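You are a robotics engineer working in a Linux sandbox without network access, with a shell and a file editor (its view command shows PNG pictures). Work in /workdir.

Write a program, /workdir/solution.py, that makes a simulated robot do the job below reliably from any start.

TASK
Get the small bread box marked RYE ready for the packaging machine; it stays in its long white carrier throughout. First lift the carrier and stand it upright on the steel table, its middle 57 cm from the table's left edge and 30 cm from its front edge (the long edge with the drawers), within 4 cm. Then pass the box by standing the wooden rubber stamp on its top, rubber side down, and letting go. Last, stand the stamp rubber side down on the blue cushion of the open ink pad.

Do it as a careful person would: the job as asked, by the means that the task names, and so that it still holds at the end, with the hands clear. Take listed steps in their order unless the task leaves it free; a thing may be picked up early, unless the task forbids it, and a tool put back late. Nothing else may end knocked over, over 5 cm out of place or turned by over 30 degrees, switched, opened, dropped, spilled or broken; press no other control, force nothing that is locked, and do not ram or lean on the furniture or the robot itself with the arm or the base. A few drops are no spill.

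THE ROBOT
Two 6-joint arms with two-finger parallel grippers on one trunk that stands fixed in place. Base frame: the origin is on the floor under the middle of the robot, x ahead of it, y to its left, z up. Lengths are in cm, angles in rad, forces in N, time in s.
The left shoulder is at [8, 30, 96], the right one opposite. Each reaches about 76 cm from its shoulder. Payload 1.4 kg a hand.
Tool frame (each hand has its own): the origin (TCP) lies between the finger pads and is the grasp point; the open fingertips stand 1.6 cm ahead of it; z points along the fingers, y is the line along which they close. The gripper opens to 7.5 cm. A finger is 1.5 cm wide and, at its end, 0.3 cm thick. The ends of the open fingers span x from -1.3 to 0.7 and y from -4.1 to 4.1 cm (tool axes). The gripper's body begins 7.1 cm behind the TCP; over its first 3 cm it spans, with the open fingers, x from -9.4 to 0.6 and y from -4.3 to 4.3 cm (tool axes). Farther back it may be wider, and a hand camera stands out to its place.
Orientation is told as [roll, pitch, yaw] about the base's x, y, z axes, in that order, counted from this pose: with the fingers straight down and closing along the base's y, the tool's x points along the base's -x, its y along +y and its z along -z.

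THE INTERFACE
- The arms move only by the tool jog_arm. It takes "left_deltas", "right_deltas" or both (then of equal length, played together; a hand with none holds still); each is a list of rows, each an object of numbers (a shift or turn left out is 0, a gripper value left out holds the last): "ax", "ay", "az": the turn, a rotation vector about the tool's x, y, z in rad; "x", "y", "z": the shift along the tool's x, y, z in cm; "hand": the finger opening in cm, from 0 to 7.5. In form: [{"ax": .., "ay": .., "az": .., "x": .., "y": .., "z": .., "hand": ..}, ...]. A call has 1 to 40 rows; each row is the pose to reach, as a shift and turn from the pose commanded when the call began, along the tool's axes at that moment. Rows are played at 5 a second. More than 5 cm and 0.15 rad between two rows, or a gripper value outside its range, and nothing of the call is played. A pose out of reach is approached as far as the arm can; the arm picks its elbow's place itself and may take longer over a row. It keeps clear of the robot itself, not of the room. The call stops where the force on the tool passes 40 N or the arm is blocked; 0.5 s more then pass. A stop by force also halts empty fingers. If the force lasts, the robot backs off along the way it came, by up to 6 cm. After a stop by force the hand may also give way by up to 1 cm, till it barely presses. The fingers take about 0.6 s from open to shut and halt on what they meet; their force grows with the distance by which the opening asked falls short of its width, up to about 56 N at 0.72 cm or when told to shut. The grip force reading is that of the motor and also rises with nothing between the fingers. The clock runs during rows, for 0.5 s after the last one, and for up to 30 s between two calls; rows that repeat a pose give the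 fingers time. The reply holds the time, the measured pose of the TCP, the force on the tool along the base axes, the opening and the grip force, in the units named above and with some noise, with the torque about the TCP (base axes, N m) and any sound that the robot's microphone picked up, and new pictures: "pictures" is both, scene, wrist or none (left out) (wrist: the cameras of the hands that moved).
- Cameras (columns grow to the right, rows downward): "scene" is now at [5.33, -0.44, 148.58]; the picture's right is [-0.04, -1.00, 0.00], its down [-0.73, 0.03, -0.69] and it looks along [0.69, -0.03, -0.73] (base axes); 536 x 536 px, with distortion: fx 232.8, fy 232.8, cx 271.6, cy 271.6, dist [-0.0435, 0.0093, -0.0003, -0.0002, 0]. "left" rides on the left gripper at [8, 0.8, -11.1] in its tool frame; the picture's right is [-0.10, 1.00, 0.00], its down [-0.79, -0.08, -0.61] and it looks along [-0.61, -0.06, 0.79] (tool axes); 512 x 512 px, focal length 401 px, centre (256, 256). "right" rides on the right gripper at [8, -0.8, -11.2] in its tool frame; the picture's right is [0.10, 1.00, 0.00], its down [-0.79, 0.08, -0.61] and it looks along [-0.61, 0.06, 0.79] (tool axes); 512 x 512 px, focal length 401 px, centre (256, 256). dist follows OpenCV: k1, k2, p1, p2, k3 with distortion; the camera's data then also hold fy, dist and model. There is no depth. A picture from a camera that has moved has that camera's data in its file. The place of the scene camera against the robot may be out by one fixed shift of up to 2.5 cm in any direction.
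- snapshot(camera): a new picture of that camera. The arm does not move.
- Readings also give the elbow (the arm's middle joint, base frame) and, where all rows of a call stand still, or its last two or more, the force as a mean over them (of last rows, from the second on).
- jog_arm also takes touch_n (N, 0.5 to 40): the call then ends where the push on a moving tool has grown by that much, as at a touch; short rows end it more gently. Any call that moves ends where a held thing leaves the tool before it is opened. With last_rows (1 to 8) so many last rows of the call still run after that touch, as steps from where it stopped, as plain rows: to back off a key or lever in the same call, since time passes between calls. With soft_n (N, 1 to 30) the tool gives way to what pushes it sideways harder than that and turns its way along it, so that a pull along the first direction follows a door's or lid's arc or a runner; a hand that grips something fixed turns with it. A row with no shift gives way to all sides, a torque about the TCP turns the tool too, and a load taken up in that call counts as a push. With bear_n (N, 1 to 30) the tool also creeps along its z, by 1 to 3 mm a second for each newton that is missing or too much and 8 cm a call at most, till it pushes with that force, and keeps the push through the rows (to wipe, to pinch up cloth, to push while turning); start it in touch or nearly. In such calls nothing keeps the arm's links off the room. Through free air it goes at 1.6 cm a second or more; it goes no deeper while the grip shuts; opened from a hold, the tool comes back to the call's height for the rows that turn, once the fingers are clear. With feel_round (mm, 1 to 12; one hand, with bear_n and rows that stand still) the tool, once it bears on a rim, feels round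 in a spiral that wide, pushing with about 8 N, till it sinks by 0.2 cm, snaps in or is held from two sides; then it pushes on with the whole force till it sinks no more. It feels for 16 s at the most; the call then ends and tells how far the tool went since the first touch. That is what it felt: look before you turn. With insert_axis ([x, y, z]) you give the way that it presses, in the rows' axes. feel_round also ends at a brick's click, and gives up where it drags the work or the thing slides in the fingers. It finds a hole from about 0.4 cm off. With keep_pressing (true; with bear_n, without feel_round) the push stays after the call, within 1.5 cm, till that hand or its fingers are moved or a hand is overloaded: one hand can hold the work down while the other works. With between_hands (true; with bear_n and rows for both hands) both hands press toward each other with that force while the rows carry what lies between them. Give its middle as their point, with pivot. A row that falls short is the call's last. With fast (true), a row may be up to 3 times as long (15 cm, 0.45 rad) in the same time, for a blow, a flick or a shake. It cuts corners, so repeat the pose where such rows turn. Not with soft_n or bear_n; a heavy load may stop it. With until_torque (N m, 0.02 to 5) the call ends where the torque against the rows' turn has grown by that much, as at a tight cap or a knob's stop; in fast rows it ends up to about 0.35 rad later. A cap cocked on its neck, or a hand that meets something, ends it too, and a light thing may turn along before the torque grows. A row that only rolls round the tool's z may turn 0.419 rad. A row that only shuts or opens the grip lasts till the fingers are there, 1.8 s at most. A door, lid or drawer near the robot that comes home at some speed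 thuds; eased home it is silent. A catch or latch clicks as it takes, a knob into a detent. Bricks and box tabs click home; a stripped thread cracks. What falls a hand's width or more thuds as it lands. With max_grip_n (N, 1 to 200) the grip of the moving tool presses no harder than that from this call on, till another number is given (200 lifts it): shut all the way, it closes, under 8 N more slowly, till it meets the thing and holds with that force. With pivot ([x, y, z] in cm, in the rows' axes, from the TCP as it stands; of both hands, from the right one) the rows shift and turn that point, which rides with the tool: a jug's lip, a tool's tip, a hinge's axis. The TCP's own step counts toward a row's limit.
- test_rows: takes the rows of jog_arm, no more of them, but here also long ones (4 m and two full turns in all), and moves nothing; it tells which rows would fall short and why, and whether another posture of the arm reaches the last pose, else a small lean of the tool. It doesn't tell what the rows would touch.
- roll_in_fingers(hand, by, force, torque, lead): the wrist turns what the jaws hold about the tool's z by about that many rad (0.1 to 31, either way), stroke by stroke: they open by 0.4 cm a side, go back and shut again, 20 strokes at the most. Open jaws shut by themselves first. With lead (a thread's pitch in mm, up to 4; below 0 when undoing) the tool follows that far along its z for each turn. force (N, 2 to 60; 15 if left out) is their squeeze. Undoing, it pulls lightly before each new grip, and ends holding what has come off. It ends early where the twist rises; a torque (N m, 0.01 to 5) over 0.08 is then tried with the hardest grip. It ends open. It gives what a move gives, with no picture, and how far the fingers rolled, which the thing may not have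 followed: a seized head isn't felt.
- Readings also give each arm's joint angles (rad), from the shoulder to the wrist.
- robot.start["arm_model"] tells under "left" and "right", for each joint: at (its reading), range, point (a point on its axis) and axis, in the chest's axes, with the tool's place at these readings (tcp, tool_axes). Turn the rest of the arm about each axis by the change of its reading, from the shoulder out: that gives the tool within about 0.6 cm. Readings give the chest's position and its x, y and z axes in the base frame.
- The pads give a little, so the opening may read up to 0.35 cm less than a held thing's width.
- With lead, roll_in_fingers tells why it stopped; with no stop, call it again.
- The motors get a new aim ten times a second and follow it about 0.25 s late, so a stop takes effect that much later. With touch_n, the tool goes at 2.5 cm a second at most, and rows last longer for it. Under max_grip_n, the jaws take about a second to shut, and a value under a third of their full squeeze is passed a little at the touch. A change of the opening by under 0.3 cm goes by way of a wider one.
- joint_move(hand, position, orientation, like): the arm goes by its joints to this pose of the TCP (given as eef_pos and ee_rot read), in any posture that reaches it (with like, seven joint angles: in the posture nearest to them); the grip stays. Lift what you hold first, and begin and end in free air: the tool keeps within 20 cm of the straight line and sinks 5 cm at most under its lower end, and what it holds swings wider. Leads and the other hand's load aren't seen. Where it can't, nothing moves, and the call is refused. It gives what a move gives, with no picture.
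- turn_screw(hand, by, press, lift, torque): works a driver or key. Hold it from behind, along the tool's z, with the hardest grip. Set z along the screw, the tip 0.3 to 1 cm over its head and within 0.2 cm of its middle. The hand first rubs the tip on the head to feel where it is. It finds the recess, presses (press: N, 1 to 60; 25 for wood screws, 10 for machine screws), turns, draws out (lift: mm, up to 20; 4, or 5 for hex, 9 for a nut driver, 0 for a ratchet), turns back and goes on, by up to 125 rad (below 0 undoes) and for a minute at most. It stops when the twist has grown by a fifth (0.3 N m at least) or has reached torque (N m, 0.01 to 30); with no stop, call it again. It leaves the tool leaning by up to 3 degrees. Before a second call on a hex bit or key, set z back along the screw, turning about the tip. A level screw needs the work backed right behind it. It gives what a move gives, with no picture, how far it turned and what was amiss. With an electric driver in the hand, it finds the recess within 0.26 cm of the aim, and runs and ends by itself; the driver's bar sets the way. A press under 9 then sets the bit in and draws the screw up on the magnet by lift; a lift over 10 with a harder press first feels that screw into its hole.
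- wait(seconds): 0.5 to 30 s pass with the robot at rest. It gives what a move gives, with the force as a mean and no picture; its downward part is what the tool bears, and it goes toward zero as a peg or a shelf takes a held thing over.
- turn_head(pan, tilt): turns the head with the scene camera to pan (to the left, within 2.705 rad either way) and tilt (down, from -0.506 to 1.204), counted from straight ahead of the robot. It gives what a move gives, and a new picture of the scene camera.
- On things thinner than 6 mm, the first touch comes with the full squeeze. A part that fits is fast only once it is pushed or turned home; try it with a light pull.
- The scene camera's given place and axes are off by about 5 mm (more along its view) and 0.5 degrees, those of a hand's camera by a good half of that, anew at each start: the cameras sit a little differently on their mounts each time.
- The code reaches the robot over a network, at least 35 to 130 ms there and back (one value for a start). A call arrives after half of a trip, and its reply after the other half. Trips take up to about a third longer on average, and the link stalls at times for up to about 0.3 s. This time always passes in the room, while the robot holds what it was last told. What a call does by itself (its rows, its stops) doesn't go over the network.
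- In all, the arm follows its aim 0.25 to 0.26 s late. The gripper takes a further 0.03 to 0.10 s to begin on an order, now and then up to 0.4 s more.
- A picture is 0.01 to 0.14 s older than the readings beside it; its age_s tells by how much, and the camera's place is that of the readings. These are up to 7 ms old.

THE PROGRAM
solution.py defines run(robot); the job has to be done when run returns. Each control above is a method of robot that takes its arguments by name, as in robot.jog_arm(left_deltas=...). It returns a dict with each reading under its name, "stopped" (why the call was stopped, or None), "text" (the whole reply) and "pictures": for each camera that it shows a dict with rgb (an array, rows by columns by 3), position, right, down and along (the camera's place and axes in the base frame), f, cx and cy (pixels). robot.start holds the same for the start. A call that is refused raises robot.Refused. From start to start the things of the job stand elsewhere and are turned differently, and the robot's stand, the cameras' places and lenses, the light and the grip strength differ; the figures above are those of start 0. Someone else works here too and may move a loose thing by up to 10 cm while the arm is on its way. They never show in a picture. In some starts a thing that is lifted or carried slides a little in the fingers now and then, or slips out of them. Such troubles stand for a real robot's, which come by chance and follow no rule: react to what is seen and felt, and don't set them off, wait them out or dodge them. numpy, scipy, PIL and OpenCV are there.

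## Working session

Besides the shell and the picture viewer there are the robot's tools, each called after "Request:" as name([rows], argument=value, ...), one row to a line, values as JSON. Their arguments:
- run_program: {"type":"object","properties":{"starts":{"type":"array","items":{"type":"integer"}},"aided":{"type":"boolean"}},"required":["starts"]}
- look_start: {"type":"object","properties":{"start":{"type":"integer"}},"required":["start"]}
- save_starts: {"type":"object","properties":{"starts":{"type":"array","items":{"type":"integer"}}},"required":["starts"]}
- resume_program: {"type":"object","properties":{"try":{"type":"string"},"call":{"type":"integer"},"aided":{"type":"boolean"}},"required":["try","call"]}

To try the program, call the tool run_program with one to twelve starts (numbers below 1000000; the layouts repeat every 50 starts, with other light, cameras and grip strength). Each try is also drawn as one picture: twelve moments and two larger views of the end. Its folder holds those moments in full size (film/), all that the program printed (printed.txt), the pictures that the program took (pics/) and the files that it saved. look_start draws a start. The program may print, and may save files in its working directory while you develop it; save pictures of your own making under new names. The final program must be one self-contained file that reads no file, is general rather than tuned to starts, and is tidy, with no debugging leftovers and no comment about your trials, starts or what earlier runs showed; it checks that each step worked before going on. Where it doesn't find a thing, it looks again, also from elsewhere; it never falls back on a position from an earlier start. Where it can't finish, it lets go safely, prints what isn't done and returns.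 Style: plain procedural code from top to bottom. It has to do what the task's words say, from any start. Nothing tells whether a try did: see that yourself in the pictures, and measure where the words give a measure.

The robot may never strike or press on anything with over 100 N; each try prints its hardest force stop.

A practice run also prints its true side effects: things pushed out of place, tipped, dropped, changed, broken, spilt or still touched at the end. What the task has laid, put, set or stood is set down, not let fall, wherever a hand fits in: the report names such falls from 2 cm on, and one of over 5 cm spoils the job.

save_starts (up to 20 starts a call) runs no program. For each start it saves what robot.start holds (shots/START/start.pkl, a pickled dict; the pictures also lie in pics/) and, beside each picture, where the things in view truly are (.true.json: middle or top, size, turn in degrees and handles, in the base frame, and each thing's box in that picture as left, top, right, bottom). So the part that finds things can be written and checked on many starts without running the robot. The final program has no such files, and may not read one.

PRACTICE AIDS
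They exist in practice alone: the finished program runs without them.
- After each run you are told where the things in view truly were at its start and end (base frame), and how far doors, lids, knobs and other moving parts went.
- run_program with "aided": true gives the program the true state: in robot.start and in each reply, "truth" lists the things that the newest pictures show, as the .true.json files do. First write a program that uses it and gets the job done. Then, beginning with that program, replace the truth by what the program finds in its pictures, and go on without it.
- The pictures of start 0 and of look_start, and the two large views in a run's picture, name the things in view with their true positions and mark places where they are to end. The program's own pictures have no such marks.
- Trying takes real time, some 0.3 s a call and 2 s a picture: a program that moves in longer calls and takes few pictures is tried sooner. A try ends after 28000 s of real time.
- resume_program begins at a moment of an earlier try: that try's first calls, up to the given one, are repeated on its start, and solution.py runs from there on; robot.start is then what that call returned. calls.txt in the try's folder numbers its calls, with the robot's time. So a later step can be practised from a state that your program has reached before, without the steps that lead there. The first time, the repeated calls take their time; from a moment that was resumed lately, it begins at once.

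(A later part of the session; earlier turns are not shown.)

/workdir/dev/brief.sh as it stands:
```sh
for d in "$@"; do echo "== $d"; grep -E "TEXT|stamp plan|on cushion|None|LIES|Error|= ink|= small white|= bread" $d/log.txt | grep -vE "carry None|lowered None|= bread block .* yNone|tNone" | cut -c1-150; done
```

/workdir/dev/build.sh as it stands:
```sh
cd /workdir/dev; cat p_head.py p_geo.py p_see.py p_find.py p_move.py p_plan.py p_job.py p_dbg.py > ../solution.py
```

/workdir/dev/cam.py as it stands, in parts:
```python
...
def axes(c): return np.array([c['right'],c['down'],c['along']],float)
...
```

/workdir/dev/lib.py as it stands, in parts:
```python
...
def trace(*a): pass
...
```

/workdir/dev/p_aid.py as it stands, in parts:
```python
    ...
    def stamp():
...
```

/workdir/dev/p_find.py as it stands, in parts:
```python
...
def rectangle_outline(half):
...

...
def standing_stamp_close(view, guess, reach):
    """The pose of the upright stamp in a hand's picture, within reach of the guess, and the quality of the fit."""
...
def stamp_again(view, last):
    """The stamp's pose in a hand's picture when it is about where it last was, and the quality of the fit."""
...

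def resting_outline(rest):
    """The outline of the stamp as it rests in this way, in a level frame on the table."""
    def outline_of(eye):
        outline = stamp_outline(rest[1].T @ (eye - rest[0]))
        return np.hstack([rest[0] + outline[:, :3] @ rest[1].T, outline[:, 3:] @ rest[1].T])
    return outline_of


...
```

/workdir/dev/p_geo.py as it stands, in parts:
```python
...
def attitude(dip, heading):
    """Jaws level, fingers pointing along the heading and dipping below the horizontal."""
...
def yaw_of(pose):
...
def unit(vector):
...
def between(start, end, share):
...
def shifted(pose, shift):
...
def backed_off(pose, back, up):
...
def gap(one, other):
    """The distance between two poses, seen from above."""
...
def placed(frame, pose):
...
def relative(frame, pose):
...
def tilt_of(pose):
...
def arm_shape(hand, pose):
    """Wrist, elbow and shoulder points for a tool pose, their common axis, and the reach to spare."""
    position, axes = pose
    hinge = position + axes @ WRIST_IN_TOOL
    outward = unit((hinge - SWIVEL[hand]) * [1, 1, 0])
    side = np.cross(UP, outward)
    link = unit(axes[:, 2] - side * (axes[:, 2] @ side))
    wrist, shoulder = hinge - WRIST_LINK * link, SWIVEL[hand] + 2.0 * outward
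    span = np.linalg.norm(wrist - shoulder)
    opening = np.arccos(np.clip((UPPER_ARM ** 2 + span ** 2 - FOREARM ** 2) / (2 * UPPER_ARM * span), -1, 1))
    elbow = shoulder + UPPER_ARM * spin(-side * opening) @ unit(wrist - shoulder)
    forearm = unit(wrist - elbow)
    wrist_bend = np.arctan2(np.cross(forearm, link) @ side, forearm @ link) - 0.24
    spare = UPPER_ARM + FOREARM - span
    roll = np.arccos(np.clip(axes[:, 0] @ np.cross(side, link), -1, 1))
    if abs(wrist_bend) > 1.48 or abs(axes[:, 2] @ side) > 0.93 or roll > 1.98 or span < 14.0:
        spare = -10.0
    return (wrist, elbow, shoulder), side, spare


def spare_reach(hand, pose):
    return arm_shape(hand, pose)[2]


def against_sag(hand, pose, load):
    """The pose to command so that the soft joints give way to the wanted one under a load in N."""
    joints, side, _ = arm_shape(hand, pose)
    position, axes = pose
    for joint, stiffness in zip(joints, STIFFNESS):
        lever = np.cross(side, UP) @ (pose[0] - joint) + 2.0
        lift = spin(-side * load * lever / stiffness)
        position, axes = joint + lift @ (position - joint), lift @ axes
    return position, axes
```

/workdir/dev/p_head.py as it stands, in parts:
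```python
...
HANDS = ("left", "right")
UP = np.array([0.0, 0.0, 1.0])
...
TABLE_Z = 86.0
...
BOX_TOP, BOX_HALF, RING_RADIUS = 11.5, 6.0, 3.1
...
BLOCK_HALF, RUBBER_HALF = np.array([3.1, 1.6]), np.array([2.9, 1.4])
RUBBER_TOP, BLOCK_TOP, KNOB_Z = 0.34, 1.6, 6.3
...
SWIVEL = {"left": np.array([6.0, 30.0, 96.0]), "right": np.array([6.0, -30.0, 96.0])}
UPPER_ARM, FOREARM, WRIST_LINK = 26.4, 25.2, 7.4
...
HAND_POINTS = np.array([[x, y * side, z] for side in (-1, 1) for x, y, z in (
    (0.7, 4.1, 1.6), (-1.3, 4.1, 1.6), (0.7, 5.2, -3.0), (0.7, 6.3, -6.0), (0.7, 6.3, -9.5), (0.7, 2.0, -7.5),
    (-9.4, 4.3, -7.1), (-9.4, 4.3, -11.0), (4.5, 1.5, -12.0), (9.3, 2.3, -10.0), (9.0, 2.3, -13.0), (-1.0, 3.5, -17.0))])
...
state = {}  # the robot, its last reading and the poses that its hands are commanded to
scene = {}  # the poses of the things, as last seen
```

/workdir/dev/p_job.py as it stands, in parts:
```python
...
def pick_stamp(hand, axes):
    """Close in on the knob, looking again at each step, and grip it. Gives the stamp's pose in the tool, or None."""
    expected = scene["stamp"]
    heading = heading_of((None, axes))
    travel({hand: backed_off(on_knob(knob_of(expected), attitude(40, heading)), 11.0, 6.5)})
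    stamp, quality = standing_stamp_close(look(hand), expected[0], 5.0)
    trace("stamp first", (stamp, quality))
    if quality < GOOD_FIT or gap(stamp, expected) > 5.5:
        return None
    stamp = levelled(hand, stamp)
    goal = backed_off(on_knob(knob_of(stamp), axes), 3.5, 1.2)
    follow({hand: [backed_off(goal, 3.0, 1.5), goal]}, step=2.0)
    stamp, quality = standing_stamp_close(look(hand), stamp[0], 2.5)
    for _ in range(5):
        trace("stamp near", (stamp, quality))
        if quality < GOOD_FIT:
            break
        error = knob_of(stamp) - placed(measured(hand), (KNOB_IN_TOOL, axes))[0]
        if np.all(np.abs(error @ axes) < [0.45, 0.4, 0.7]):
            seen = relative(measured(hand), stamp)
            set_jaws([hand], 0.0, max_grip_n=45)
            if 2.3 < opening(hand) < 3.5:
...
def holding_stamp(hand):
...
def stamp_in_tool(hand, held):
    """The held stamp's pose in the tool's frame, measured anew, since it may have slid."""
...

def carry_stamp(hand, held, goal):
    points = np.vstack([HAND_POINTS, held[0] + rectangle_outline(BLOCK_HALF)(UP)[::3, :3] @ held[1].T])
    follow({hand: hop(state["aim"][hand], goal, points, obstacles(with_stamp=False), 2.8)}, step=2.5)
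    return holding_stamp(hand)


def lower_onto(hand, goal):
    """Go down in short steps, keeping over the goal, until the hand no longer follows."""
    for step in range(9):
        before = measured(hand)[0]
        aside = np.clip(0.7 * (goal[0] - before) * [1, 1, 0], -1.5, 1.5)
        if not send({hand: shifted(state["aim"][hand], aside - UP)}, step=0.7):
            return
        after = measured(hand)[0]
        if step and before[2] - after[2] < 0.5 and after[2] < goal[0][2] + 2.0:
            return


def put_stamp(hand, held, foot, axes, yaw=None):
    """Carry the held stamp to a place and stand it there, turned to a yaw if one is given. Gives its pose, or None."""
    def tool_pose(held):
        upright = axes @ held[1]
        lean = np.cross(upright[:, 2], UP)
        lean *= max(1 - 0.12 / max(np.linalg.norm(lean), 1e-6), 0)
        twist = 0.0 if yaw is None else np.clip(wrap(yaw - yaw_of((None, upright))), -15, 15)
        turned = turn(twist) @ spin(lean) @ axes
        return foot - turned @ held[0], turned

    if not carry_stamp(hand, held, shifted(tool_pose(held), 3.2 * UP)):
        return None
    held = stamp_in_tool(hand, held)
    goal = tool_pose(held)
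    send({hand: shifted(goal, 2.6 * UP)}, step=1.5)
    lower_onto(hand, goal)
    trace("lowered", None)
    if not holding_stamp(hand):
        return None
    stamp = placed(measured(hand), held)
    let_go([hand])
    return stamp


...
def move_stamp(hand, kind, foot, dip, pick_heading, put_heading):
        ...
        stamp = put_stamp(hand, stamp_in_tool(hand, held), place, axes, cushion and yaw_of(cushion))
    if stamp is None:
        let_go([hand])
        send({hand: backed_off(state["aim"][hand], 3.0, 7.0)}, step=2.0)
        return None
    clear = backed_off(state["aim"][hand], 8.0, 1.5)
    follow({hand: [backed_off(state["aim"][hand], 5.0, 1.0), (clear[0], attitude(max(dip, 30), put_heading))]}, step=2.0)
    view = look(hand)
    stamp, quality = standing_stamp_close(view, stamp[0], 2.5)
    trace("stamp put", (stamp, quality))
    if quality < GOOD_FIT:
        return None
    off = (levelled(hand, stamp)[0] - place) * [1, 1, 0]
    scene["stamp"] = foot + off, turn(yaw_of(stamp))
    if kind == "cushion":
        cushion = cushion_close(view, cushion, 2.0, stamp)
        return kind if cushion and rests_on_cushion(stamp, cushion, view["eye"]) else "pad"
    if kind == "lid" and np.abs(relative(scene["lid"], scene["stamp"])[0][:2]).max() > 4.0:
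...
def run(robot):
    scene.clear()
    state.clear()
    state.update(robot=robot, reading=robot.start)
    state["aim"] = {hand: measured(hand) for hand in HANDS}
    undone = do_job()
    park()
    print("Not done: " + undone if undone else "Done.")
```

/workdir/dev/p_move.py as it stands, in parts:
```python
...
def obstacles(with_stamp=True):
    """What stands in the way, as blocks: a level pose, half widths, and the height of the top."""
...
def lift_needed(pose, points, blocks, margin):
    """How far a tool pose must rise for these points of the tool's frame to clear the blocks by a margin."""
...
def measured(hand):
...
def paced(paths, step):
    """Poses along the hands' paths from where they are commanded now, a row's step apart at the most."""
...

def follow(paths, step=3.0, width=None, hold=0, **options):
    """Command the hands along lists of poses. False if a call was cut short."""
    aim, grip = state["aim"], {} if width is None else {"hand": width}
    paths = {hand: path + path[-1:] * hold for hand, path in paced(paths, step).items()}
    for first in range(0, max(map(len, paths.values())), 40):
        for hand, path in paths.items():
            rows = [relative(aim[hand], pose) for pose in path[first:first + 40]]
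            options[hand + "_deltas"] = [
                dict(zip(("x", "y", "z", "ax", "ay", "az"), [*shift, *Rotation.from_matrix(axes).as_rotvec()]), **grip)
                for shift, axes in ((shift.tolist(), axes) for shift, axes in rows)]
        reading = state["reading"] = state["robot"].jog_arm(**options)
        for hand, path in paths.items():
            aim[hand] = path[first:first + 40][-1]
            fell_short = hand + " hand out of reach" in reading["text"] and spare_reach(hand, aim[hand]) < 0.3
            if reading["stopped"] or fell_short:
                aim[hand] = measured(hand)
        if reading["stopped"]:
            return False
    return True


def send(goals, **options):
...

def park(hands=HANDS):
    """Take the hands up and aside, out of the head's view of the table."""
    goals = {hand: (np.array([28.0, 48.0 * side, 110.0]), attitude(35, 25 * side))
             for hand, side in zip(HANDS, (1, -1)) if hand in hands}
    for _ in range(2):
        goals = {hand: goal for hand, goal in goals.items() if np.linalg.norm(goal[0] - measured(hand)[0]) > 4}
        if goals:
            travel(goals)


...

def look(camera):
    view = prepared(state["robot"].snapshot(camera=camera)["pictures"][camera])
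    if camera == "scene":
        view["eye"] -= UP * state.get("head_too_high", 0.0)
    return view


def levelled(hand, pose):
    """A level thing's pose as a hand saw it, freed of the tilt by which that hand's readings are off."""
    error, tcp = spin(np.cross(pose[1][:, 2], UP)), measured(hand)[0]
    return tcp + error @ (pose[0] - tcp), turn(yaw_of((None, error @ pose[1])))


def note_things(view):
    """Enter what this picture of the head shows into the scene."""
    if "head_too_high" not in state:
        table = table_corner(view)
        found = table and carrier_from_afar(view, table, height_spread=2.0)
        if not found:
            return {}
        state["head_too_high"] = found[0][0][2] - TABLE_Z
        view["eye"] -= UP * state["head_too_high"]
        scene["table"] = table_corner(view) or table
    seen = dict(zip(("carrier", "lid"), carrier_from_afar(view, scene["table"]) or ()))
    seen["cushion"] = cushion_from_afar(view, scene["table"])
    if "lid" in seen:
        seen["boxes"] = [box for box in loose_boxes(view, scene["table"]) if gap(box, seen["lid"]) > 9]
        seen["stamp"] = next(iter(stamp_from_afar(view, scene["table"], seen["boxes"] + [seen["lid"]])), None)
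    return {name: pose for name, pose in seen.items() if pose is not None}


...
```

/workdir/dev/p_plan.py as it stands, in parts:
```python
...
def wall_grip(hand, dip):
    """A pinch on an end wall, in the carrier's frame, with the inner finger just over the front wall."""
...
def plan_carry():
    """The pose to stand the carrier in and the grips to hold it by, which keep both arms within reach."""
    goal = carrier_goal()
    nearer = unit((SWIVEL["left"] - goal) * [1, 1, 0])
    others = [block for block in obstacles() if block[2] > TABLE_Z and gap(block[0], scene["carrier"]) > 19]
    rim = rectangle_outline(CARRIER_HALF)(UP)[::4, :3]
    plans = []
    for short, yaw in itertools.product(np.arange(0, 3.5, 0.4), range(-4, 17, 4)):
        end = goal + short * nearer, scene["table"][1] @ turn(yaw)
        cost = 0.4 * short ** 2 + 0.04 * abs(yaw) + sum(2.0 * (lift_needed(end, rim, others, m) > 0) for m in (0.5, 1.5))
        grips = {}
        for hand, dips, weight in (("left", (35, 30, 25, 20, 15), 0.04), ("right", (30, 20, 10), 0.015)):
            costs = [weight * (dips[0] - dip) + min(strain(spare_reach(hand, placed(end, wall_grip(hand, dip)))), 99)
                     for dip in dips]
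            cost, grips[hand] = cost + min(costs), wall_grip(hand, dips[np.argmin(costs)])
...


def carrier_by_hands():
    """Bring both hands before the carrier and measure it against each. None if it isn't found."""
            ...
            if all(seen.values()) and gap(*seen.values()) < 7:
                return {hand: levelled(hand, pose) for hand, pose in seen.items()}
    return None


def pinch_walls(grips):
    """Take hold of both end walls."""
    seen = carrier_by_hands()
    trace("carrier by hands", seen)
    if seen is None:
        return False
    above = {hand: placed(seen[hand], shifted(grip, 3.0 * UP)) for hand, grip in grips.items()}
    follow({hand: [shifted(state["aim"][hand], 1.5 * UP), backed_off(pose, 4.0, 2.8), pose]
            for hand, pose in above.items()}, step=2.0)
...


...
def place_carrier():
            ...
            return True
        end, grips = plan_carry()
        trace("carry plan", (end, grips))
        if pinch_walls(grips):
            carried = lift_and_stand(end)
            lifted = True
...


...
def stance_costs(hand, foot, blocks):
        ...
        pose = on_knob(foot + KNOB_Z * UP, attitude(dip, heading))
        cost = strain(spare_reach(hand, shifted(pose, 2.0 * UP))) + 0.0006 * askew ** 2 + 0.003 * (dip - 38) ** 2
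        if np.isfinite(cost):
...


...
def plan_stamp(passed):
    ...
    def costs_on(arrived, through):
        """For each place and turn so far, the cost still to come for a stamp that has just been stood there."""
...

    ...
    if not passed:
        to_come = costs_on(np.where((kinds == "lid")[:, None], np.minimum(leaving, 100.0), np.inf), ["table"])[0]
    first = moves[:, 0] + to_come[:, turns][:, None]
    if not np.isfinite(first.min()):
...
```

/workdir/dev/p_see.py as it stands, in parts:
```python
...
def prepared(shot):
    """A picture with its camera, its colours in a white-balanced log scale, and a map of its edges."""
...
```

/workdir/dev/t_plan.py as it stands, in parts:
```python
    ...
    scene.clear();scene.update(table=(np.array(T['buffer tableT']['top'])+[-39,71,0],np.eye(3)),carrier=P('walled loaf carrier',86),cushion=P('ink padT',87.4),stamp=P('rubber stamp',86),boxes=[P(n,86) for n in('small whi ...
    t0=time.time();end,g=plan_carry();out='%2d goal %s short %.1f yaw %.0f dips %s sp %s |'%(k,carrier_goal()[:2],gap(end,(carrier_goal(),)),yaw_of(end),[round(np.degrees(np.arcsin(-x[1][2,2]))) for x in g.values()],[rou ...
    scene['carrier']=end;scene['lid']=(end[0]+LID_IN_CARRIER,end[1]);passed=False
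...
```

```bash
cd /workdir/dev; cat > ed.py <<'E'
def sub(f,a,b,n=1):
    s=open('/workdir/dev/'+f).read()
    assert s.count(a)>=1,(f,a)
    assert n==0 or s.count(a)==n,(f,a,s.count(a))
    open('/workdir/dev/'+f,'w').write(s.replace(a,b))
def func(f,name,new):
    import re
    s=open('/workdir/dev/'+f).read()
    m=re.search(r'^def %s\(.*?(?=\n\n\n|\n*\Z)'%name,s,re.S|re.M)
    assert m,(f,name)
    new=new.strip('\n')
    open('/workdir/dev/'+f,'w').write(s[:m.start()]+new+s[m.end():] if new else s[:m.start()-3]+s[m.end():])
E
python3 - <<'E'
from ed import *
sub('p_geo.py','''"""Wrist, elbow and shoulder points for a tool pose, their common axis, and the reach to spare."""''','''"""Wrist, elbow and shoulder points for a tool pose, their common axis, and whether the joints allow it."""''')
sub('p_geo.py','''    spare = UPPER_ARM + FOREARM - span
''','')
sub('p_geo.py','''    if abs(wrist_bend) > 1.48 or abs(axes[:, 2] @ side) > 0.93 or roll > 1.98 or span < 14.0:
        spare = -10.0
    return (wrist, elbow, shoulder), side, spare''','''    allowed = abs(wrist_bend) < 1.48 and abs(axes[:, 2] @ side) < 0.93 and roll < 1.98 and span > 14.0
    return (wrist, elbow, shoulder), side, allowed''')
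func('p_geo.py','spare_reach','''
def spare_reach(hand, pose):
    (wrist, _, shoulder), _, _ = arm_shape(hand, pose)
    return UPPER_ARM + FOREARM - np.linalg.norm(wrist - shoulder)


def in_reach(hand, pose):
    """The pose, drawn toward the shoulder as far as the arm needs."""
    nearer = unit((SWIVEL[hand] - pose[0]) * [1, 1, 0])
    for _ in range(3):
        pose = shifted(pose, nearer * max(0.15 - spare_reach(hand, pose), 0.0))
    return pose


def strain(hand, pose):
    """The cost of a posture: a stretched arm is weak and inexact."""
    spare = spare_reach(hand, pose)
    return 3.0 * np.exp(-spare / 1.2) if spare > 0.1 and arm_shape(hand, pose)[2] else np.inf
''')
func('p_plan.py','strain','')
sub('p_plan.py','min(strain(spare_reach(hand, placed(end, wall_grip(hand, dip)))), 99)','min(strain(hand, placed(end, wall_grip(hand, dip))), 99)')
sub('p_plan.py','strain(spare_reach(hand, shifted(pose, 2.0 * UP)))','strain(hand, shifted(pose, 2.0 * UP))')

func('p_move.py','hop','''
def hop(hand, start, goal, points, blocks, margin=3.0):
    """Waypoints along the straight line from start to goal, raised just enough to pass over the blocks."""
    line = [between(start, goal, share) for share in np.linspace(0, 1, 25)]
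    droop = 1.0 + max(state["reads_high"][hand], 0.0)
    heights = np.array([pose[0][2] + max(lift_needed(pose, points, blocks, margin) + droop, 0) for pose in line])
    for first, last in itertools.combinations(range(len(line)), 2):
        chord = np.linspace(heights[first], heights[last], last - first + 1)
        heights[first:last + 1] = np.maximum(heights[first:last + 1], chord)
    return [(np.r_[pose[0][:2], height], pose[1]) for pose, height in zip(line, heights)] + [goal]
''')
func('p_move.py','follow','''
def follow(paths, step=3.0, width=None, hold=0, **options):
    """Command the hands along lists of poses. False if a call was cut short."""
    aim, grip = state["aim"], {} if width is None else {"hand": width}
    paths = {hand: [in_reach(hand, pose) for pose in path + path[-1:] * hold]
             for hand, path in paced(paths, step).items()}
    for first in range(0, max(map(len, paths.values())), 40):
        for hand, path in paths.items():
            rows = [relative(aim[hand], pose) for pose in path[first:first + 40]]
            rows = [[*shift.tolist(), *Rotation.from_matrix(axes).as_rotvec().tolist()] for shift, axes in rows]
            options[hand + "_deltas"] = [dict(zip(("x", "y", "z", "ax", "ay", "az"), row), **grip) for row in rows]
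        reading = state["reading"] = state["robot"].jog_arm(**options)
        if reading["stopped"] or "out of reach" in reading["text"]:
            aim.update({hand: measured(hand) for hand in paths})
            return False
        aim.update({hand: path[first:first + 40][-1] for hand, path in paths.items()})
    return True
''')
func('p_move.py','travel','''
def travel(goals):
    """Take empty hands to their goals, over whatever is in the way."""
    return any(follow({hand: hop(hand, state["aim"][hand], goal, HAND_POINTS, obstacles(), margin)
                       for hand, goal in goals.items()}, step=3.5) for margin in (3.0, 6.0))
''')
func('p_move.py','park','''
def park(hands=HANDS):
    """Take the hands up and aside, out of the head's view of the table."""
    goals = {hand: (np.array([28.0, 48.0 * side, 110.0]), attitude(35, 25 * side))
             for hand, side in zip(HANDS, (1, -1)) if hand in hands}
    goals = {hand: goal for hand, goal in goals.items() if np.linalg.norm(goal[0] - measured(hand)[0]) > 4}
    if goals:
        travel(goals)
''')
func('p_move.py','look','''
def look(camera):
    view = prepared(state["robot"].snapshot(camera=camera)["pictures"][camera])
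    if camera == "scene":
        view["eye"] -= state["head_shift"]
    return view


def correct_head(shift):
    """Take a further shift off the place of the head's camera, and off all that it has seen."""
    state["head_shift"] = state["head_shift"] + shift
    for name, known in scene.items():
        scene[name] = [shifted(box, -shift) for box in known] if name == "boxes" else shifted(known, -shift)
''')
sub('p_move.py','''    if "head_too_high" not in state:
''','''    if "table" not in scene:
''')
sub('p_move.py','''        state["head_too_high"] = found[0][0][2] - TABLE_Z
        view["eye"] -= UP * state["head_too_high"]
''','''        correct_head(UP * (found[0][0][2] - TABLE_Z))
        view["eye"] -= state["head_shift"]
''')
sub('p_move.py','''        view["eye"] -= UP * state.get("head_too_high", 0.0)
''','''        view["eye"] -= state["head_shift"]
''')
sub('p_job.py','''state.update(robot=robot, reading=robot.start)''','''state.update(robot=robot, reading=robot.start, head_shift=np.zeros(3), reads_high=dict.fromkeys(HANDS, 0.0))''')

sub('p_plan.py','''                return {hand: levelled(hand, pose) for hand, pose in seen.items()}
''','''                seen = {hand: levelled(hand, pose) for hand, pose in seen.items()}
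                state["reads_high"] = {hand: pose[0][2] - TABLE_Z for hand, pose in seen.items()}
                correct_head((scene["carrier"][0] - between(*seen.values(), 0.5)[0]) * [1, 1, 0])
                return seen
''')
sub('p_plan.py','''def pinch_walls(grips):
    """Take hold of both end walls."""
    seen = carrier_by_hands()
    trace("carrier by hands", seen)
    if seen is None:
        return False
''','''def pinch_walls(seen, grips):
    """Take hold of both end walls of the carrier as each hand has seen it."""
''')
sub('p_plan.py','''        end, grips = plan_carry()
        trace("carry plan", (end, grips))
        if pinch_walls(grips):
''','''        seen = carrier_by_hands()
        trace("carrier by hands", seen)
        end, grips = plan_carry()
        trace("carry plan", (end, grips))
        if seen and pinch_walls(seen, grips):
''')
sub('p_plan.py','''        to_come = costs_on(np.where((kinds == "lid")[:, None], np.minimum(leaving, 100.0), np.inf), ["table"])[0]
''','''        yaws = np.radians(yaw_of(stamp) + 10 * np.arange(18) - yaw_of(lid))
        depths = RUBBER_HALF @ np.abs([np.cos(yaws), np.sin(yaws)])
        fronts = np.array([gap((foot,), lid) for _, foot, _ in places])[:, None] + depths
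        on_lid = np.minimum(leaving, 100.0) + np.maximum(fronts - BOX_HALF + 2.2, 0.0) ** 2
        to_come = costs_on(np.where((kinds == "lid")[:, None], on_lid, np.inf), ["table"])[0]
''')

func('p_job.py','carry_stamp','''
def carry_stamp(hand, held, goal, margin):
    """Draw the held stamp back, take it over what is in the way, and bring it in toward the goal from the front."""
    points = np.vstack([HAND_POINTS, held[0] + rectangle_outline(BLOCK_HALF)(UP)[::3, :3] @ held[1].T])
    start, blocks = state["aim"][hand], obstacles(with_stamp=False)
    leave, enter = (backed_off(pose, 14.0 if pose[0][2] > TABLE_Z + 17 else 3.0, 0.0) for pose in (start, goal))
    legs = [start, goal] if gap(start, goal) < 12 else [start, leave, enter, goal]
    path = [pose for ends in zip(legs, legs[1:]) for pose in hop(hand, *ends, points, blocks, margin)[:-1]]
    return follow({hand: path + [goal]}, step=2.5)
''')
sub('p_job.py','''    if not carry_stamp(hand, held, shifted(tool_pose(held), 3.2 * UP)):
        return None
    held = stamp_in_tool(hand, held)
    goal = tool_pose(held)
    send({hand: shifted(goal, 2.6 * UP)}, step=1.5)
    lower_onto(hand, goal)
''','''    for margin in (2.5, 5.0, 7.0):
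        arrived = carry_stamp(hand, held, shifted(tool_pose(held), 3.2 * UP), margin)
        if not holding_stamp(hand):
            return None
        held = stamp_in_tool(hand, held)
        if arrived:
            break
    goal = tool_pose(held) if arrived else (np.r_[measured(hand)[0][:2], TABLE_Z + KNOB_Z], measured(hand)[1])
    send({hand: (np.r_[goal[0][:2], goal[0][2] + 2.6 if arrived else measured(hand)[0][2]], goal[1])}, step=1.5)
    lower_onto(hand, goal)
''')
sub('p_job.py','for step in range(9):','for step in range(25):')
sub('p_job.py','''        if step and before[2] - after[2] < 0.5 and after[2] < goal[0][2] + 2.0:
''','''        if step and before[2] - after[2] < 0.5 and (after[2] < goal[0][2] + 2.0 or after[2] > state["aim"][hand][0][2] + 3):
''')
sub('p_job.py','''    stamp = levelled(hand, stamp)
    goal = backed_off''','''    stamp = levelled(hand, stamp)
    state["reads_high"][hand] = stamp[0][2] - expected[0][2]
    goal = backed_off''')
sub('p_job.py','''    stamp, quality = standing_stamp_close(view, stamp[0], 2.5)
    trace("stamp put"''','''    stamp, quality = standing_stamp_near(view, stamp)
    trace("stamp put"''')
sub('p_job.py','''    stamp, quality = standing_stamp_close(look(hand), stamp[0], 2.5)
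''','''    stamp, quality = standing_stamp_near(look(hand), stamp)
''')
sub('p_find.py','''def resting_outline(rest):''','''def standing_stamp_near(view, last):
    fits = [stamp_again(view, last), standing_stamp_close(view, last[0], 2.5)]
    return max(fits, key=lambda fit: fit[1] - 0.01 * max(tilt_of(fit[0]) - 8, 0))


def resting_outline(rest):''')
E
python3 t_plan.py 0 1 4 19 29; bash build.sh; for k in 0 2 4 5 6; do tail -n 12 ../runs/010_start$k/log.txt | grep "^#" | tail -1; done
```

```text
 0 goal [ 71. -25.] short 1.2 yaw 0 dips [15, 30] sp [0.9, 5.2] | r>lid d30 40/0 (1.6)off1.4 r>tab d26 0/30 (3.1) l>cus d35 -50/0 (6.9) 4s
 1 goal [ 81. -15.] short 2.8 yaw 8 dips [15, 10] sp [0.2, 1.7] | r>lid d4 30/10 (0.7)off1.4 r>tab d4 10/10 (0.7) l>cus d30 -10/-10 (2.8) 2s
 4 goal [ 66. -10.] short 0.0 yaw 0 dips [35, 30] sp [4.5, 10.6] | r>lid d30 70/10 (2.2)off1.4 r>tab d30 20/30 (2.6) l>cus d30 -10/-20 (3.4) 4s
19 goal [ 76. -20.] short 2.0 yaw 4 dips [15, 20] sp [0.8, 4.1] | r>lid d18 40/0 (2.5)off2.7 r>cus d22 20/30 (1.1) 2s
29 goal [71. -5.] short 0.0 yaw 0 dips [30, 30] sp [3.8, 5.6] | r>lid d18 40/20 (1.3)off1.4 r>tab d18 20/30 (1.3) l>cus d35 -70/20 (6.9) 3s
#125 l [28.1, 48.1, 109.5] dip 35 hd 25 q 2.00 Fz -2 w 7.49 t 194
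#98 l [28.0, 48.1, 109.9] dip 35 hd 25 q 1.99 Fz -6 w 7.49 t 167
#104 l [28.1, 48.1, 109.6] dip 36 hd 25 q 1.99 Fz -6 w 7.50 t 169
#93 l [28.1, 48.2, 109.8] dip 35 hd 26 q 2.00 Fz -1 w 7.51 t 161
#69 l [28.0, 47.9, 109.5] dip 36 hd 25 q 2.00 Fz -4 w 7.49 t 128
```

Request:
run_program(starts=[1,7,8,9,10,11,12,13,14,15], aided=true)

```text
start 1: the program ran to its end; ended at 118 s after 61 calls; force stops 0; side effects: none; picture: runs/011_start1/film.png
truly, at the start (base frame, cm): walled loaf carrier middle [58.2, -15.1, 92.9], turned 0.0 degrees; buffer table top [90.0, -29.0, 86.0], turned -90.0 degrees; rubber stamp middle [55.0, 20.2, 89.9], turned -166.0 degrees; small rye bread box middle [58.7, -15.0, 92.0], turned -90.0 degrees; ink pad top [72.4, 24.5, 87.4], turned 176.0 degrees; ink pad middle [72.2, 20.9, 86.8], turned 176.0 degrees; tool drawer middle [67.5, 6.0, 74.3], slid to 0.0 (shut 0.0, open 36.0)
truly, at the end (base frame, cm): walled loaf carrier middle [78.2, -13.8, 92.9], turned 9.0 degrees; rubber stamp middle [77.5, -12.4, 101.4], turned 172.0 degrees; small rye bread box middle [78.7, -13.6, 92.0], turned -81.0 degrees; ink pad top [72.4, 24.5, 87.4], turned 176.0 degrees
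truly, parts that move: tool drawer slides from 0 (shut) to 360 (open) mm: 0 at the start, 0 to 0 on the way, 0 at the end; supply drawer slides from 0 (shut) to 360 (open) mm: 0 at the start, 0 to 0 on the way, 0 at the end; feed pusher slides from 0 (shut) to 1280 (open) mm: 0 at the start, 0 to 0 on the way, 0 at the end
Not done: the stamp is not on the ink pad

start 7: the program ran to its end; ended at 210 s after 125 calls; force stops 0; side effects: none; picture: runs/011_start7/film.png
truly, at the start (base frame, cm): walled loaf carrier middle [44.4, -15.1, 92.9], turned 0.0 degrees; buffer table top [75.0, -29.0, 86.0], turned -90.0 degrees; rubber stamp middle [40.3, 20.8, 89.9], turned -175.0 degrees; small rye bread box middle [44.9, -15.0, 92.0], turned -90.0 degrees; ink pad top [58.1, 22.2, 87.4], turned 174.0 degrees; ink pad middle [57.7, 18.6, 86.8], turned 174.0 degrees; supply drawer middle [52.5, -64.0, 74.3], slid to 0.0 (shut 0.0, open 36.0); tool drawer middle [52.5, 6.0, 74.3], slid to 0.0 (shut 0.0, open 36.0); small white bread box middle [71.9, 26.0, 91.5], turned -92.0 degrees; bread block middle [75.0, -50.0, 91.9]
truly, at the end (base frame, cm): walled loaf carrier middle [65.9, -15.8, 92.9], turned -1.0 degrees; buffer table top [75.0, -29.0, 86.0], turned -90.0 degrees; rubber stamp middle [56.0, 23.2, 91.3], turned 174.0 degrees; small rye bread box middle [66.4, -15.7, 92.0], turned -91.0 degrees; ink pad top [58.1, 22.2, 87.4], turned 174.0 degrees
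truly, parts that move: supply drawer slides from 0 (shut) to 360 (open) mm: 0 at the start, 0 to 0 on the way, 0 at the end; tool drawer slides from 0 (shut) to 360 (open) mm: 0 at the start, 0 to 0 on the way, 0 at the end; feed pusher slides from 0 (shut) to 1280 (open) mm: 0 at the start, 0 to 0 on the way, 0 at the end
Done.

start 8: the program ran to its end; ended at 185 s after 104 calls; force stops 0; side effects: none; picture: runs/011_start8/film.png
truly, at the start (base frame, cm): walled loaf carrier middle [49.5, -5.4, 92.9], turned 0.0 degrees; buffer table top [75.0, -29.0, 86.0], turned -90.0 degrees; rubber stamp middle [39.4, 24.2, 89.9], turned 49.0 degrees; small rye bread box middle [50.0, -5.3, 92.0], turned -90.0 degrees; ink pad top [56.2, 32.3, 87.4], turned -85.0 degrees; ink pad middle [59.8, 32.6, 86.8], turned -85.0 degrees; small white bread box middle [77.0, 35.7, 91.5], turned -92.0 degrees; tool drawer middle [52.5, 6.0, 74.3], slid to 0.0 (shut 0.0, open 36.0); supply drawer middle [52.5, -64.0, 74.3], slid to 0.0 (shut 0.0, open 36.0)
truly, at the end (base frame, cm): walled loaf carrier middle [65.9, -14.6, 92.9], turned -1.0 degrees; buffer table top [75.0, -29.0, 86.0], turned -90.0 degrees; rubber stamp middle [55.8, 32.8, 91.3], turned 97.0 degrees; small rye bread box middle [66.4, -14.5, 92.0], turned -91.0 degrees; ink pad top [56.2, 32.3, 87.4], turned -85.0 degrees; ink pad middle [59.8, 32.6, 86.8], turned -85.0 degrees
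truly, parts that move: tool drawer slides from 0 (shut) to 360 (open) mm: 0 at the start, 0 to 0 on the way, 0 at the end; supply drawer slides from 0 (shut) to 360 (open) mm: 0 at the start, 0 to 0 on the way, 0 at the end; feed pusher slides from 0 (shut) to 1280 (open) mm: 0 at the start, 0 to 0 on the way, 0 at the end
Done.

start 9: the program ran to its end; ended at 203 s after 116 calls; force stops 0; side effects: none; picture: runs/011_start9/film.png
truly, at the start (base frame, cm): walled loaf carrier middle [44.8, -5.1, 92.9], turned 0.0 degrees; buffer table top [75.0, -19.0, 86.0], turned -90.0 degrees; rubber stamp middle [40.9, 24.4, 89.9], turned -150.0 degrees; small rye bread box middle [45.3, -5.0, 92.0], turned -90.0 degrees; ink pad top [60.5, 26.1, 87.4], turned 97.0 degrees; supply drawer middle [52.5, -54.0, 74.3], slid to 0.0 (shut 0.0, open 36.0); ink pad middle [56.9, 25.7, 86.8], turned 97.0 degrees; tool drawer middle [52.5, 16.0, 74.3], slid to 0.0 (shut 0.0, open 36.0); bread block middle [75.0, -40.0, 91.9]; writing pad middle [75.0, -60.0, 86.4], turned -94.0 degrees; small white bread box middle [72.3, 36.0, 91.5], turned -92.0 degrees
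truly, at the end (base frame, cm): walled loaf carrier middle [65.9, -5.6, 92.9], turned 0.0 degrees; buffer table top [75.0, -19.0, 86.0], turned -90.0 degrees; rubber stamp middle [60.1, 26.1, 91.3], turned -84.0 degrees; small rye bread box middle [66.4, -5.4, 92.0], turned -90.0 degrees; ink pad top [60.5, 26.1, 87.4], turned 97.0 degrees; supply drawer middle [52.5, -54.0, 74.3], slid to 0.0 (shut 0.0, open 36.0); ink pad middle [56.9, 25.7, 86.8], turned 97.0 degrees
truly, parts that move: supply drawer slides from 0 (shut) to 360 (open) mm: 0 at the start, 0 to 0 on the way, 0 at the end; tool drawer slides from 0 (shut) to 360 (open) mm: 0 at the start, 0 to 0 on the way, 0 at the end; feed pusher slides from 0 (shut) to 1280 (open) mm: 0 at the start, 0 to 0 on the way, 0 at the end
Done.

start 10: the program ran to its end; ended at 177 s after 95 calls; force stops 0; side effects: none; picture: runs/011_start10/film.png
truly, at the start (base frame, cm): walled loaf carrier middle [49.5, 1.1, 92.9], turned 0.0 degrees; buffer table top [75.0, -24.0, 86.0], turned -90.0 degrees; rubber stamp middle [40.5, 29.9, 89.9], turned -14.0 degrees; small rye bread box middle [50.0, 1.2, 92.0], turned -90.0 degrees; ink pad top [62.7, 20.3, 87.4], turned -84.0 degrees; ink pad middle [66.3, 20.7, 86.8], turned -84.0 degrees; tool drawer middle [52.5, 11.0, 74.3], slid to 0.0 (shut 0.0, open 36.0); supply drawer middle [52.5, -59.0, 74.3], slid to 0.0 (shut 0.0, open 36.0); bread block middle [75.0, -45.0, 91.9]; small white bread box middle [77.0, 42.2, 91.5], turned -92.0 degrees
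truly, at the end (base frame, cm): walled loaf carrier middle [65.9, -10.1, 92.9], turned 0.0 degrees; buffer table top [75.0, -24.0, 86.0], turned -90.0 degrees; rubber stamp middle [62.5, 21.2, 91.3], turned -82.0 degrees; small rye bread box middle [66.4, -9.9, 92.0], turned -90.0 degrees; ink pad top [62.7, 20.3, 87.4], turned -84.0 degrees; supply drawer middle [52.5, -59.0, 74.3], slid to 0.0 (shut 0.0, open 36.0)
truly, parts that move: tool drawer slides from 0 (shut) to 360 (open) mm: 0 at the start, 0 to 0 on the way, 0 at the end; supply drawer slides from 0 (shut) to 360 (open) mm: 0 at the start, 0 to 0 on the way, 0 at the end; feed pusher slides from 0 (shut) to 1280 (open) mm: 0 at the start, 0 to 0 on the way, 0 at the end
Done.

start 11: the program ran to its end; ended at 161 s after 87 calls; force stops 0; side effects: none; picture: runs/011_start11/film.png
truly, at the start (base frame, cm): walled loaf carrier middle [41.9, -10.1, 92.9], turned 0.0 degrees; buffer table top [75.0, -24.0, 86.0], turned -90.0 degrees; rubber stamp middle [40.5, 21.2, 89.9], turned -164.0 degrees; small rye bread box middle [42.4, -10.0, 92.0], turned -90.0 degrees; ink pad top [49.8, 21.0, 87.4], turned -90.0 degrees; ink pad middle [53.4, 21.0, 86.8], turned -90.0 degrees; tool drawer middle [52.5, 11.0, 74.3], slid to 0.0 (shut 0.0, open 36.0); supply drawer middle [52.5, -59.0, 74.3], slid to 0.0 (shut 0.0, open 36.0); small white bread box middle [69.4, 31.0, 91.5], turned -92.0 degrees; bread block middle [75.0, -45.0, 91.9]; writing pad middle [75.0, -65.0, 86.4], turned -94.0 degrees
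truly, at the end (base frame, cm): walled loaf carrier middle [66.5, -10.7, 92.9], turned -2.0 degrees; buffer table top [75.0, -24.0, 86.0], turned -90.0 degrees; rubber stamp middle [49.0, 19.3, 91.3], turned -90.0 degrees; small rye bread box middle [67.0, -10.6, 92.0], turned -92.0 degrees; ink pad top [49.8, 21.0, 87.4], turned -90.0 degrees; ink pad middle [53.4, 21.0, 86.8], turned -90.0 degrees; supply drawer middle [52.5, -59.0, 74.3], slid to 0.0 (shut 0.0, open 36.0)
truly, parts that move: tool drawer slides from 0 (shut) to 360 (open) mm: 0 at the start, 0 to 0 on the way, 0 at the end; supply drawer slides from 0 (shut) to 360 (open) mm: 0 at the start, 0 to 0 on the way, 0 at the end; feed pusher slides from 0 (shut) to 1280 (open) mm: 0 at the start, 0 to 0 on the way, 0 at the end
Done.

start 12: the program ran to its end; ended at 169 s after 140 calls; force stops 0; side effects: none; picture: runs/011_start12/film.png
truly, at the start (base frame, cm): walled loaf carrier middle [49.5, 0.7, 92.9], turned 0.0 degrees; buffer table top [75.0, -24.0, 86.0], turned -90.0 degrees; rubber stamp middle [47.4, 37.5, 89.9], turned -170.0 degrees; small rye bread box middle [50.0, 0.8, 92.0], turned -90.0 degrees; ink pad top [58.8, 26.9, 87.4], turned -3.0 degrees; ink pad middle [59.0, 30.5, 86.8], turned -3.0 degrees; tool drawer middle [52.5, 11.0, 74.3], slid to 0.0 (shut 0.0, open 36.0); supply drawer middle [52.5, -59.0, 74.3], slid to 0.0 (shut 0.0, open 36.0); bread block middle [75.0, -45.0, 91.9]; small white bread box middle [77.0, 41.8, 91.5], turned -92.0 degrees
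truly, at the end (base frame, cm): walled loaf carrier middle [49.5, 0.7, 92.9], turned 0.0 degrees; buffer table top [75.0, -24.0, 86.0], turned -90.0 degrees; rubber stamp middle [47.4, 37.5, 89.9], turned -170.0 degrees; small rye bread box middle [50.0, 0.8, 92.0], turned -90.0 degrees; ink pad top [58.8, 26.9, 87.4], turned -3.0 degrees; supply drawer middle [52.5, -59.0, 74.3], slid to 0.0 (shut 0.0, open 36.0)
truly, parts that move: tool drawer slides from 0 (shut) to 360 (open) mm: 0 at the start, 0 to 0 on the way, 0 at the end; supply drawer slides from 0 (shut) to 360 (open) mm: 0 at the start, 0 to 0 on the way, 0 at the end
Not done: the carrier is not in its place, and the box is not passed

start 13: the program ran to its end; ended at 147 s after 77 calls; force stops 0; side effects: none; picture: runs/011_start13/film.png
truly, at the start (base frame, cm): walled loaf carrier middle [50.4, -25.1, 92.9], turned 0.0 degrees; buffer table top [80.0, -39.0, 86.0], turned -90.0 degrees; rubber stamp middle [46.0, 11.9, 89.9], turned -31.0 degrees; small rye bread box middle [50.9, -25.0, 92.0], turned -90.0 degrees; ink pad top [64.1, 6.8, 87.4], turned 16.0 degrees; ink pad middle [63.1, 10.3, 86.8], turned 16.0 degrees; tool drawer middle [57.5, -4.0, 74.3], slid to 0.0 (shut 0.0, open 36.0); small white bread box middle [77.9, 16.0, 91.5], turned -92.0 degrees
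truly, at the end (base frame, cm): walled loaf carrier middle [70.7, -23.6, 92.9], turned 12.0 degrees; rubber stamp middle [63.0, 5.9, 91.3], turned 17.0 degrees; small rye bread box middle [71.2, -23.4, 92.0], turned -78.0 degrees; ink pad top [64.1, 6.8, 87.4], turned 16.0 degrees
truly, parts that move: tool drawer slides from 0 (shut) to 360 (open) mm: 0 at the start, 0 to 0 on the way, 0 at the end; supply drawer slides from 0 (shut) to 360 (open) mm: 0 at the start, 0 to 0 on the way, 0 at the end; feed pusher slides from 0 (shut) to 1280 (open) mm: 0 at the start, 0 to 0 on the way, 0 at the end
Done.

start 14: the program ran to its end; ended at 170 s after 90 calls; force stops 0; side effects: none; picture: runs/011_start14/film.png
truly, at the start (base frame, cm): walled loaf carrier middle [54.5, -11.8, 92.9], turned 0.0 degrees; buffer table top [80.0, -29.0, 86.0], turned -90.0 degrees; rubber stamp middle [47.7, 12.4, 89.9], turned -29.0 degrees; small rye bread box middle [55.0, -11.7, 92.0], turned -90.0 degrees; ink pad top [63.7, 15.2, 87.4], turned 87.0 degrees; ink pad middle [60.1, 15.4, 86.8], turned 87.0 degrees; tool drawer middle [57.5, 6.0, 74.3], slid to 0.0 (shut 0.0, open 36.0); small white bread box middle [82.0, 29.3, 91.5], turned -92.0 degrees
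truly, at the end (base frame, cm): walled loaf carrier middle [70.8, -14.9, 92.9], turned 0.0 degrees; buffer table top [80.0, -29.0, 86.0], turned -90.0 degrees; rubber stamp middle [62.9, 14.7, 91.3], turned 85.0 degrees; small rye bread box middle [71.3, -14.8, 92.0], turned -90.0 degrees; ink pad top [63.7, 15.2, 87.4], turned 87.0 degrees
truly, parts that move: tool drawer slides from 0 (shut) to 360 (open) mm: 0 at the start, 0 to 0 on the way, 0 at the end; supply drawer slides from 0 (shut) to 360 (open) mm: 0 at the start, 0 to 0 on the way, 0 at the end; feed pusher slides from 0 (shut) to 1280 (open) mm: 0 at the start, 0 to 0 on the way, 0 at the end
Done.

start 15: the program ran to its end; ended at 181 s after 102 calls; force stops 0; side effects: none; picture: runs/011_start15/film.png
truly, at the start (base frame, cm): walled loaf carrier middle [49.5, -5.1, 92.9], turned 0.0 degrees; buffer table top [75.0, -29.0, 86.0], turned -90.0 degrees; rubber stamp middle [41.1, 27.0, 89.9], turned -145.0 degrees; small rye bread box middle [50.0, -5.0, 92.0], turned -90.0 degrees; ink pad top [58.3, 37.1, 87.4], turned -151.0 degrees; ink pad middle [60.1, 33.9, 86.8], turned -151.0 degrees; tool drawer middle [52.5, 6.0, 74.3], slid to 0.0 (shut 0.0, open 36.0); supply drawer middle [52.5, -64.0, 74.3], slid to 0.0 (shut 0.0, open 36.0)
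truly, at the end (base frame, cm): walled loaf carrier middle [65.8, -14.3, 92.9], turned 1.0 degrees; buffer table top [75.0, -29.0, 86.0], turned -90.0 degrees; rubber stamp middle [57.3, 37.3, 91.3], turned -154.0 degrees; small rye bread box middle [66.3, -14.1, 92.0], turned -89.0 degrees; ink pad top [58.3, 37.1, 87.4], turned -151.0 degrees; ink pad middle [60.1, 33.9, 86.8], turned -151.0 degrees
truly, parts that move: tool drawer slides from 0 (shut) to 360 (open) mm: 0 at the start, 0 to 0 on the way, 0 at the end; supply drawer slides from 0 (shut) to 360 (open) mm: 0 at the start, 0 to 0 on the way, 0 at the end; feed pusher slides from 0 (shut) to 1280 (open) mm: 0 at the start, 0 to 0 on the way, 0 at the end; tunnel guard lid turns from 0 (shut) to 195 (open) degrees: -0 at the start, -0 to -0 on the way, -0 at the end
Done.
```

```bash
cd /workdir; bash dev/brief.sh runs/011_start{1,7,8,9,10,11,13,14,15} | grep -v "= small white"; echo; tail -n 14 runs/011_start1/log.txt | cut -c1-250; echo; head -40 runs/011_start12/log.txt | cut -c1-200 | grep -v "= "
```

```text
== runs/011_start1
   TEXT stopped in row 2 (right hand): the arm was blocked; the commanded pose is now the measured one
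>> stamp plan (right, lid, [77.63, -13.51, 97.5], 4, 30, 10, 28.89)
>> stamp plan (right, table, [56.79, 3.87, 86.0], 4, 10, 10, 16.73)
>> STAMP LIES None
== runs/011_start7
>> stamp plan (right, lid, [65.97, -15.87, 97.5], 30, 40, 10, 10.96)
>> stamp plan (right, table, [41.34, -14.01, 86.0], 30, 20, 20, 7.11)
>> stamp plan (left, cushion, [57.36, 21.98, 87.4], 35, -40, -20, 3.21)
>> on cushion ([0.93, -0.26, -0.35], 179.58, -0.89, [-0.96, -1.22])
== runs/011_start8
   TEXT left hand out of reach, approached as far as the arm can: row 3 (row 3: joint 4 at its end (1 is at the shoulder); short by 2.4 cm and 0.0 rad
>> stamp plan (right, lid, [66.77, -13.82, 97.5], 30, 40, 20, 11.35)
>> stamp plan (right, table, [42.23, -13.33, 86.0], 30, 10, 30, 7.32)
>> stamp plan (left, cushion, [56.71, 32.72, 87.4], 35, -50, 0, 3.42)
>> on cushion ([0.45, -0.21, -0.11], 3.00, -0.26, [-1.38, -1.14])
== runs/011_start9
>> stamp plan (right, lid, [65.21, -5.97, 97.5], 26, 40, 20, 13.38)
>> stamp plan (right, table, [42.09, -13.28, 86.0], 26, 20, 30, 8.09)
>> stamp plan (left, cushion, [60.32, 26.11, 87.4], 35, -70, 10, 3.46)
>> on cushion ([0.0, -0.2, -0.12], -0.32, -0.30, [-1.89, -1.28])
== runs/011_start10
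>> stamp plan (right, lid, [66.58, -9.66, 97.5], 22, 40, 0, 14.42)
>> stamp plan (right, table, [41.95, 18.21, 86.0], 26, 10, 30, 9.02)
>> stamp plan (left, cushion, [62.72, 20.59, 87.4], 35, 10, -40, 4.25)
>> on cushion ([0.23, -0.64, -0.2], 1.16, -0.50, [-1.64, -0.8])
== runs/011_start11
>> stamp plan (right, lid, [66.53, -10.83, 97.5], 26, 20, 20, 11.99)
>> stamp plan (right, cushion, [50.26, 21.05, 87.4], 26, 0, 70, 5.60)
>> on cushion ([-0.6, 0.23, -0.24], 1.59, -0.61, [-1.26, -1.19])
== runs/011_start13
>> stamp plan (right, lid, [71.58, -22.64, 97.5], 22, 10, 20, 12.09)
>> stamp plan (right, cushion, [64.27, 7.86, 87.4], 22, 0, 30, 6.83)
>> on cushion ([0.26, 0.29, -0.22], -178.19, -0.55, [-1.6, -1.12])
== runs/011_start14
>> stamp plan (right, lid, [70.56, -14.54, 97.5], 22, 0, 20, 15.90)
>> stamp plan (right, table, [47.4, -13.38, 86.0], 22, 10, 30, 9.05)
>> stamp plan (left, cushion, [64.3, 15.67, 87.4], 35, -70, 10, 4.23)
>> on cushion ([-0.34, 0.07, -0.12], -0.59, -0.30, [-1.55, -1.4])
== runs/011_start15
>> stamp plan (right, lid, [66.81, -12.92, 97.5], 30, 60, 10, 12.86)
>> stamp plan (right, table, [42.36, -12.65, 86.0], 26, 20, 20, 7.65)
>> stamp plan (left, cushion, [58.79, 38.21, 87.4], 35, -50, 0, 3.29)
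>> on cushion ([0.62, -0.26, -0.17], -4.11, -0.43, [-1.2, -1.04])

#52 r [75.4, -12.3, 106.2] dip 3 hd 10 q 0.93 Fz -2 w 7.45 t 106
#53 snapshot ['right']
>> stamp near (<78.4 -12.8 99.1 y-8 t5>, 0.82)
#54 r [78.8, -12.0, 105.9] dip 2 hd 10 q 0.42 Fz -0 w 7.45 t 108
#55 r [79.0, -12.2, 102.0] dip 5 hd 10 q 0.49 Fz -1 w 7.45 t 109
#56 r [78.5, -12.3, 105.7] dip 4 hd 10 q 0.40 Fz 0 w 7.45 t 110
#57 r [78.6, -12.2, 104.3] dip 5 hd 10 q 0.43 Fz -1 w 7.45 t 110
#58 snapshot ['right']
>> stamp near (<77.9 -12.9 99.0 y-11 t4>, 0.41)
#59 r [70.9, -14.0, 107.2] dip 5 hd 10 q 1.26 Fz 1 w 7.45 t 113
#60 r [28.0, -48.3, 110.0] dip 34 hd -25 q 2.00 Fz -2 w 7.45 t 116
#61 turn_head [0.08, 0.87]
>> survey {carrier: <78.4 -13.6 86.0 y9 t0>, lid: <79.0 -13.2 97.5 y8 t0>, cushion: <72.0 24.6 87.4 y-2 t0>, boxes: (<86.3 26.3 86.0 y-1 t0>), stamp: <102.7 -16.6 89.4 y-11 t107>}
>> STAMP LIES None

#1 l [39.4, 30.0, 97.9] dip 89 hd -0 q 1.30 Fz -3 w 7.49 t 1
#1 r [39.7, -30.3, 96.9] dip 89 hd -0 q 1.34 Fz -3 w 7.49 t 1
#2 l [39.4, 30.1, 110.0] dip 35 hd -0 q 1.92 Fz 3 w 7.49 t 4
#2 r [39.7, -30.2, 109.8] dip 36 hd 0 q 1.91 Fz 4 w 7.49 t 4
#3 l [28.0, 48.0, 109.9] dip 35 hd 25 q 1.99 Fz -5 w 7.49 t 6
#3 r [27.9, -48.1, 110.2] dip 34 hd -25 q 1.99 Fz -1 w 7.49 t 6
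#4 turn_head [0.08, 0.87]
>> survey {carrier: <50.0 -0.1 86.0 y0 t0>, lid: <50.5 0.1 97.5 y1 t0>, cushion: <59.3 26.4 87.4 y-1 t0>, boxes: (<77.6 41.2 86.0 y-1 t0>), stamp: <48.0 36.9 86.0 y12 t0>}
#5 l [36.7, 13.3, 101.7] dip 38 hd 1 q 2.08 Fz -4 w 7.49 t 19
#5 r [36.8, -12.9, 101.8] dip 37 hd 1 q 2.08 Fz -4 w 7.49 t 19
#6 snapshot ['scene']
#7 snapshot ['left']
#8 snapshot ['right']
#9 l [34.2, 12.6, 102.1] dip 37 hd 0 q 2.11 Fz 1 w 7.49 t 21
#9 r [34.4, -12.5, 102.2] dip 37 hd 1 q 2.12 Fz 2 w 7.49 t 21
#10 snapshot ['scene']
#11 snapshot ['left']
#12 snapshot ['right']
#13 l [35.2, 13.0, 101.6] dip 38 hd 1 q 2.10 Fz -1 w 7.49 t 23
#13 r [35.4, -12.9, 101.7] dip 37 hd 0 q 2.12 Fz -2 w 7.49 t 23
#14 snapshot ['scene']
#15 snapshot ['left']
#16 snapshot ['right']
>> carrier by hands None
>> carry plan (<66.7 -10.7 86.0 y0 t0>, {left: <-1.7 19.0 9.7 y180 t125>, right: <-1.9 -18.6 10.7 y180 t120>})
#17 l [35.2, 13.0, 101.6] dip 38 hd 1 q 2.11 Fz 1 w 7.49 t 25
#17 r [35.3, -12.8, 101.7] dip 37 hd 1 q 2.12 Fz 2 w 7.49 t 25
#18 l [35.2, 13.0, 101.6] dip 38 hd 1 q 2.11 Fz 1 w 7.49 t 27
#18 r [35.3, -12.9, 101.7] dip 37 hd 0 q 2.12 Fz 1 w 7.49 t 27
#19 l [23.2, 13.0, 108.5] dip 38 hd 1 q 1.86 Fz -5 w 7.49 t 29
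#19 r [23.4, -12.9, 108.3] dip 38 hd 1 q 1.88 Fz -3 w 7.49 t 29
#20 l [27.5, 47.7, 109.6] dip 36 hd 26 q 2.00 Fz -4 w 7.49 t 32
#20 r [27.8, -47.8, 109.6] dip 36 hd -25 q 2.00 Fz -3 w 7.49 t 32
#21 turn_head [0.08, 0.87]
>> survey {carrier: <50.0 -0.1 86.0 y0 t0>, lid: <50.6 0.1 97.5 y1 t0>, cushion: <59.3 26.4 87.4 y-1 t0>, boxes: (<77.6 41.2 86.0 y-1 t0>, <76.6 -45.7 86.0 y2 t0>), stamp: <48.1 36.9 86.0 y11 t0>}
```

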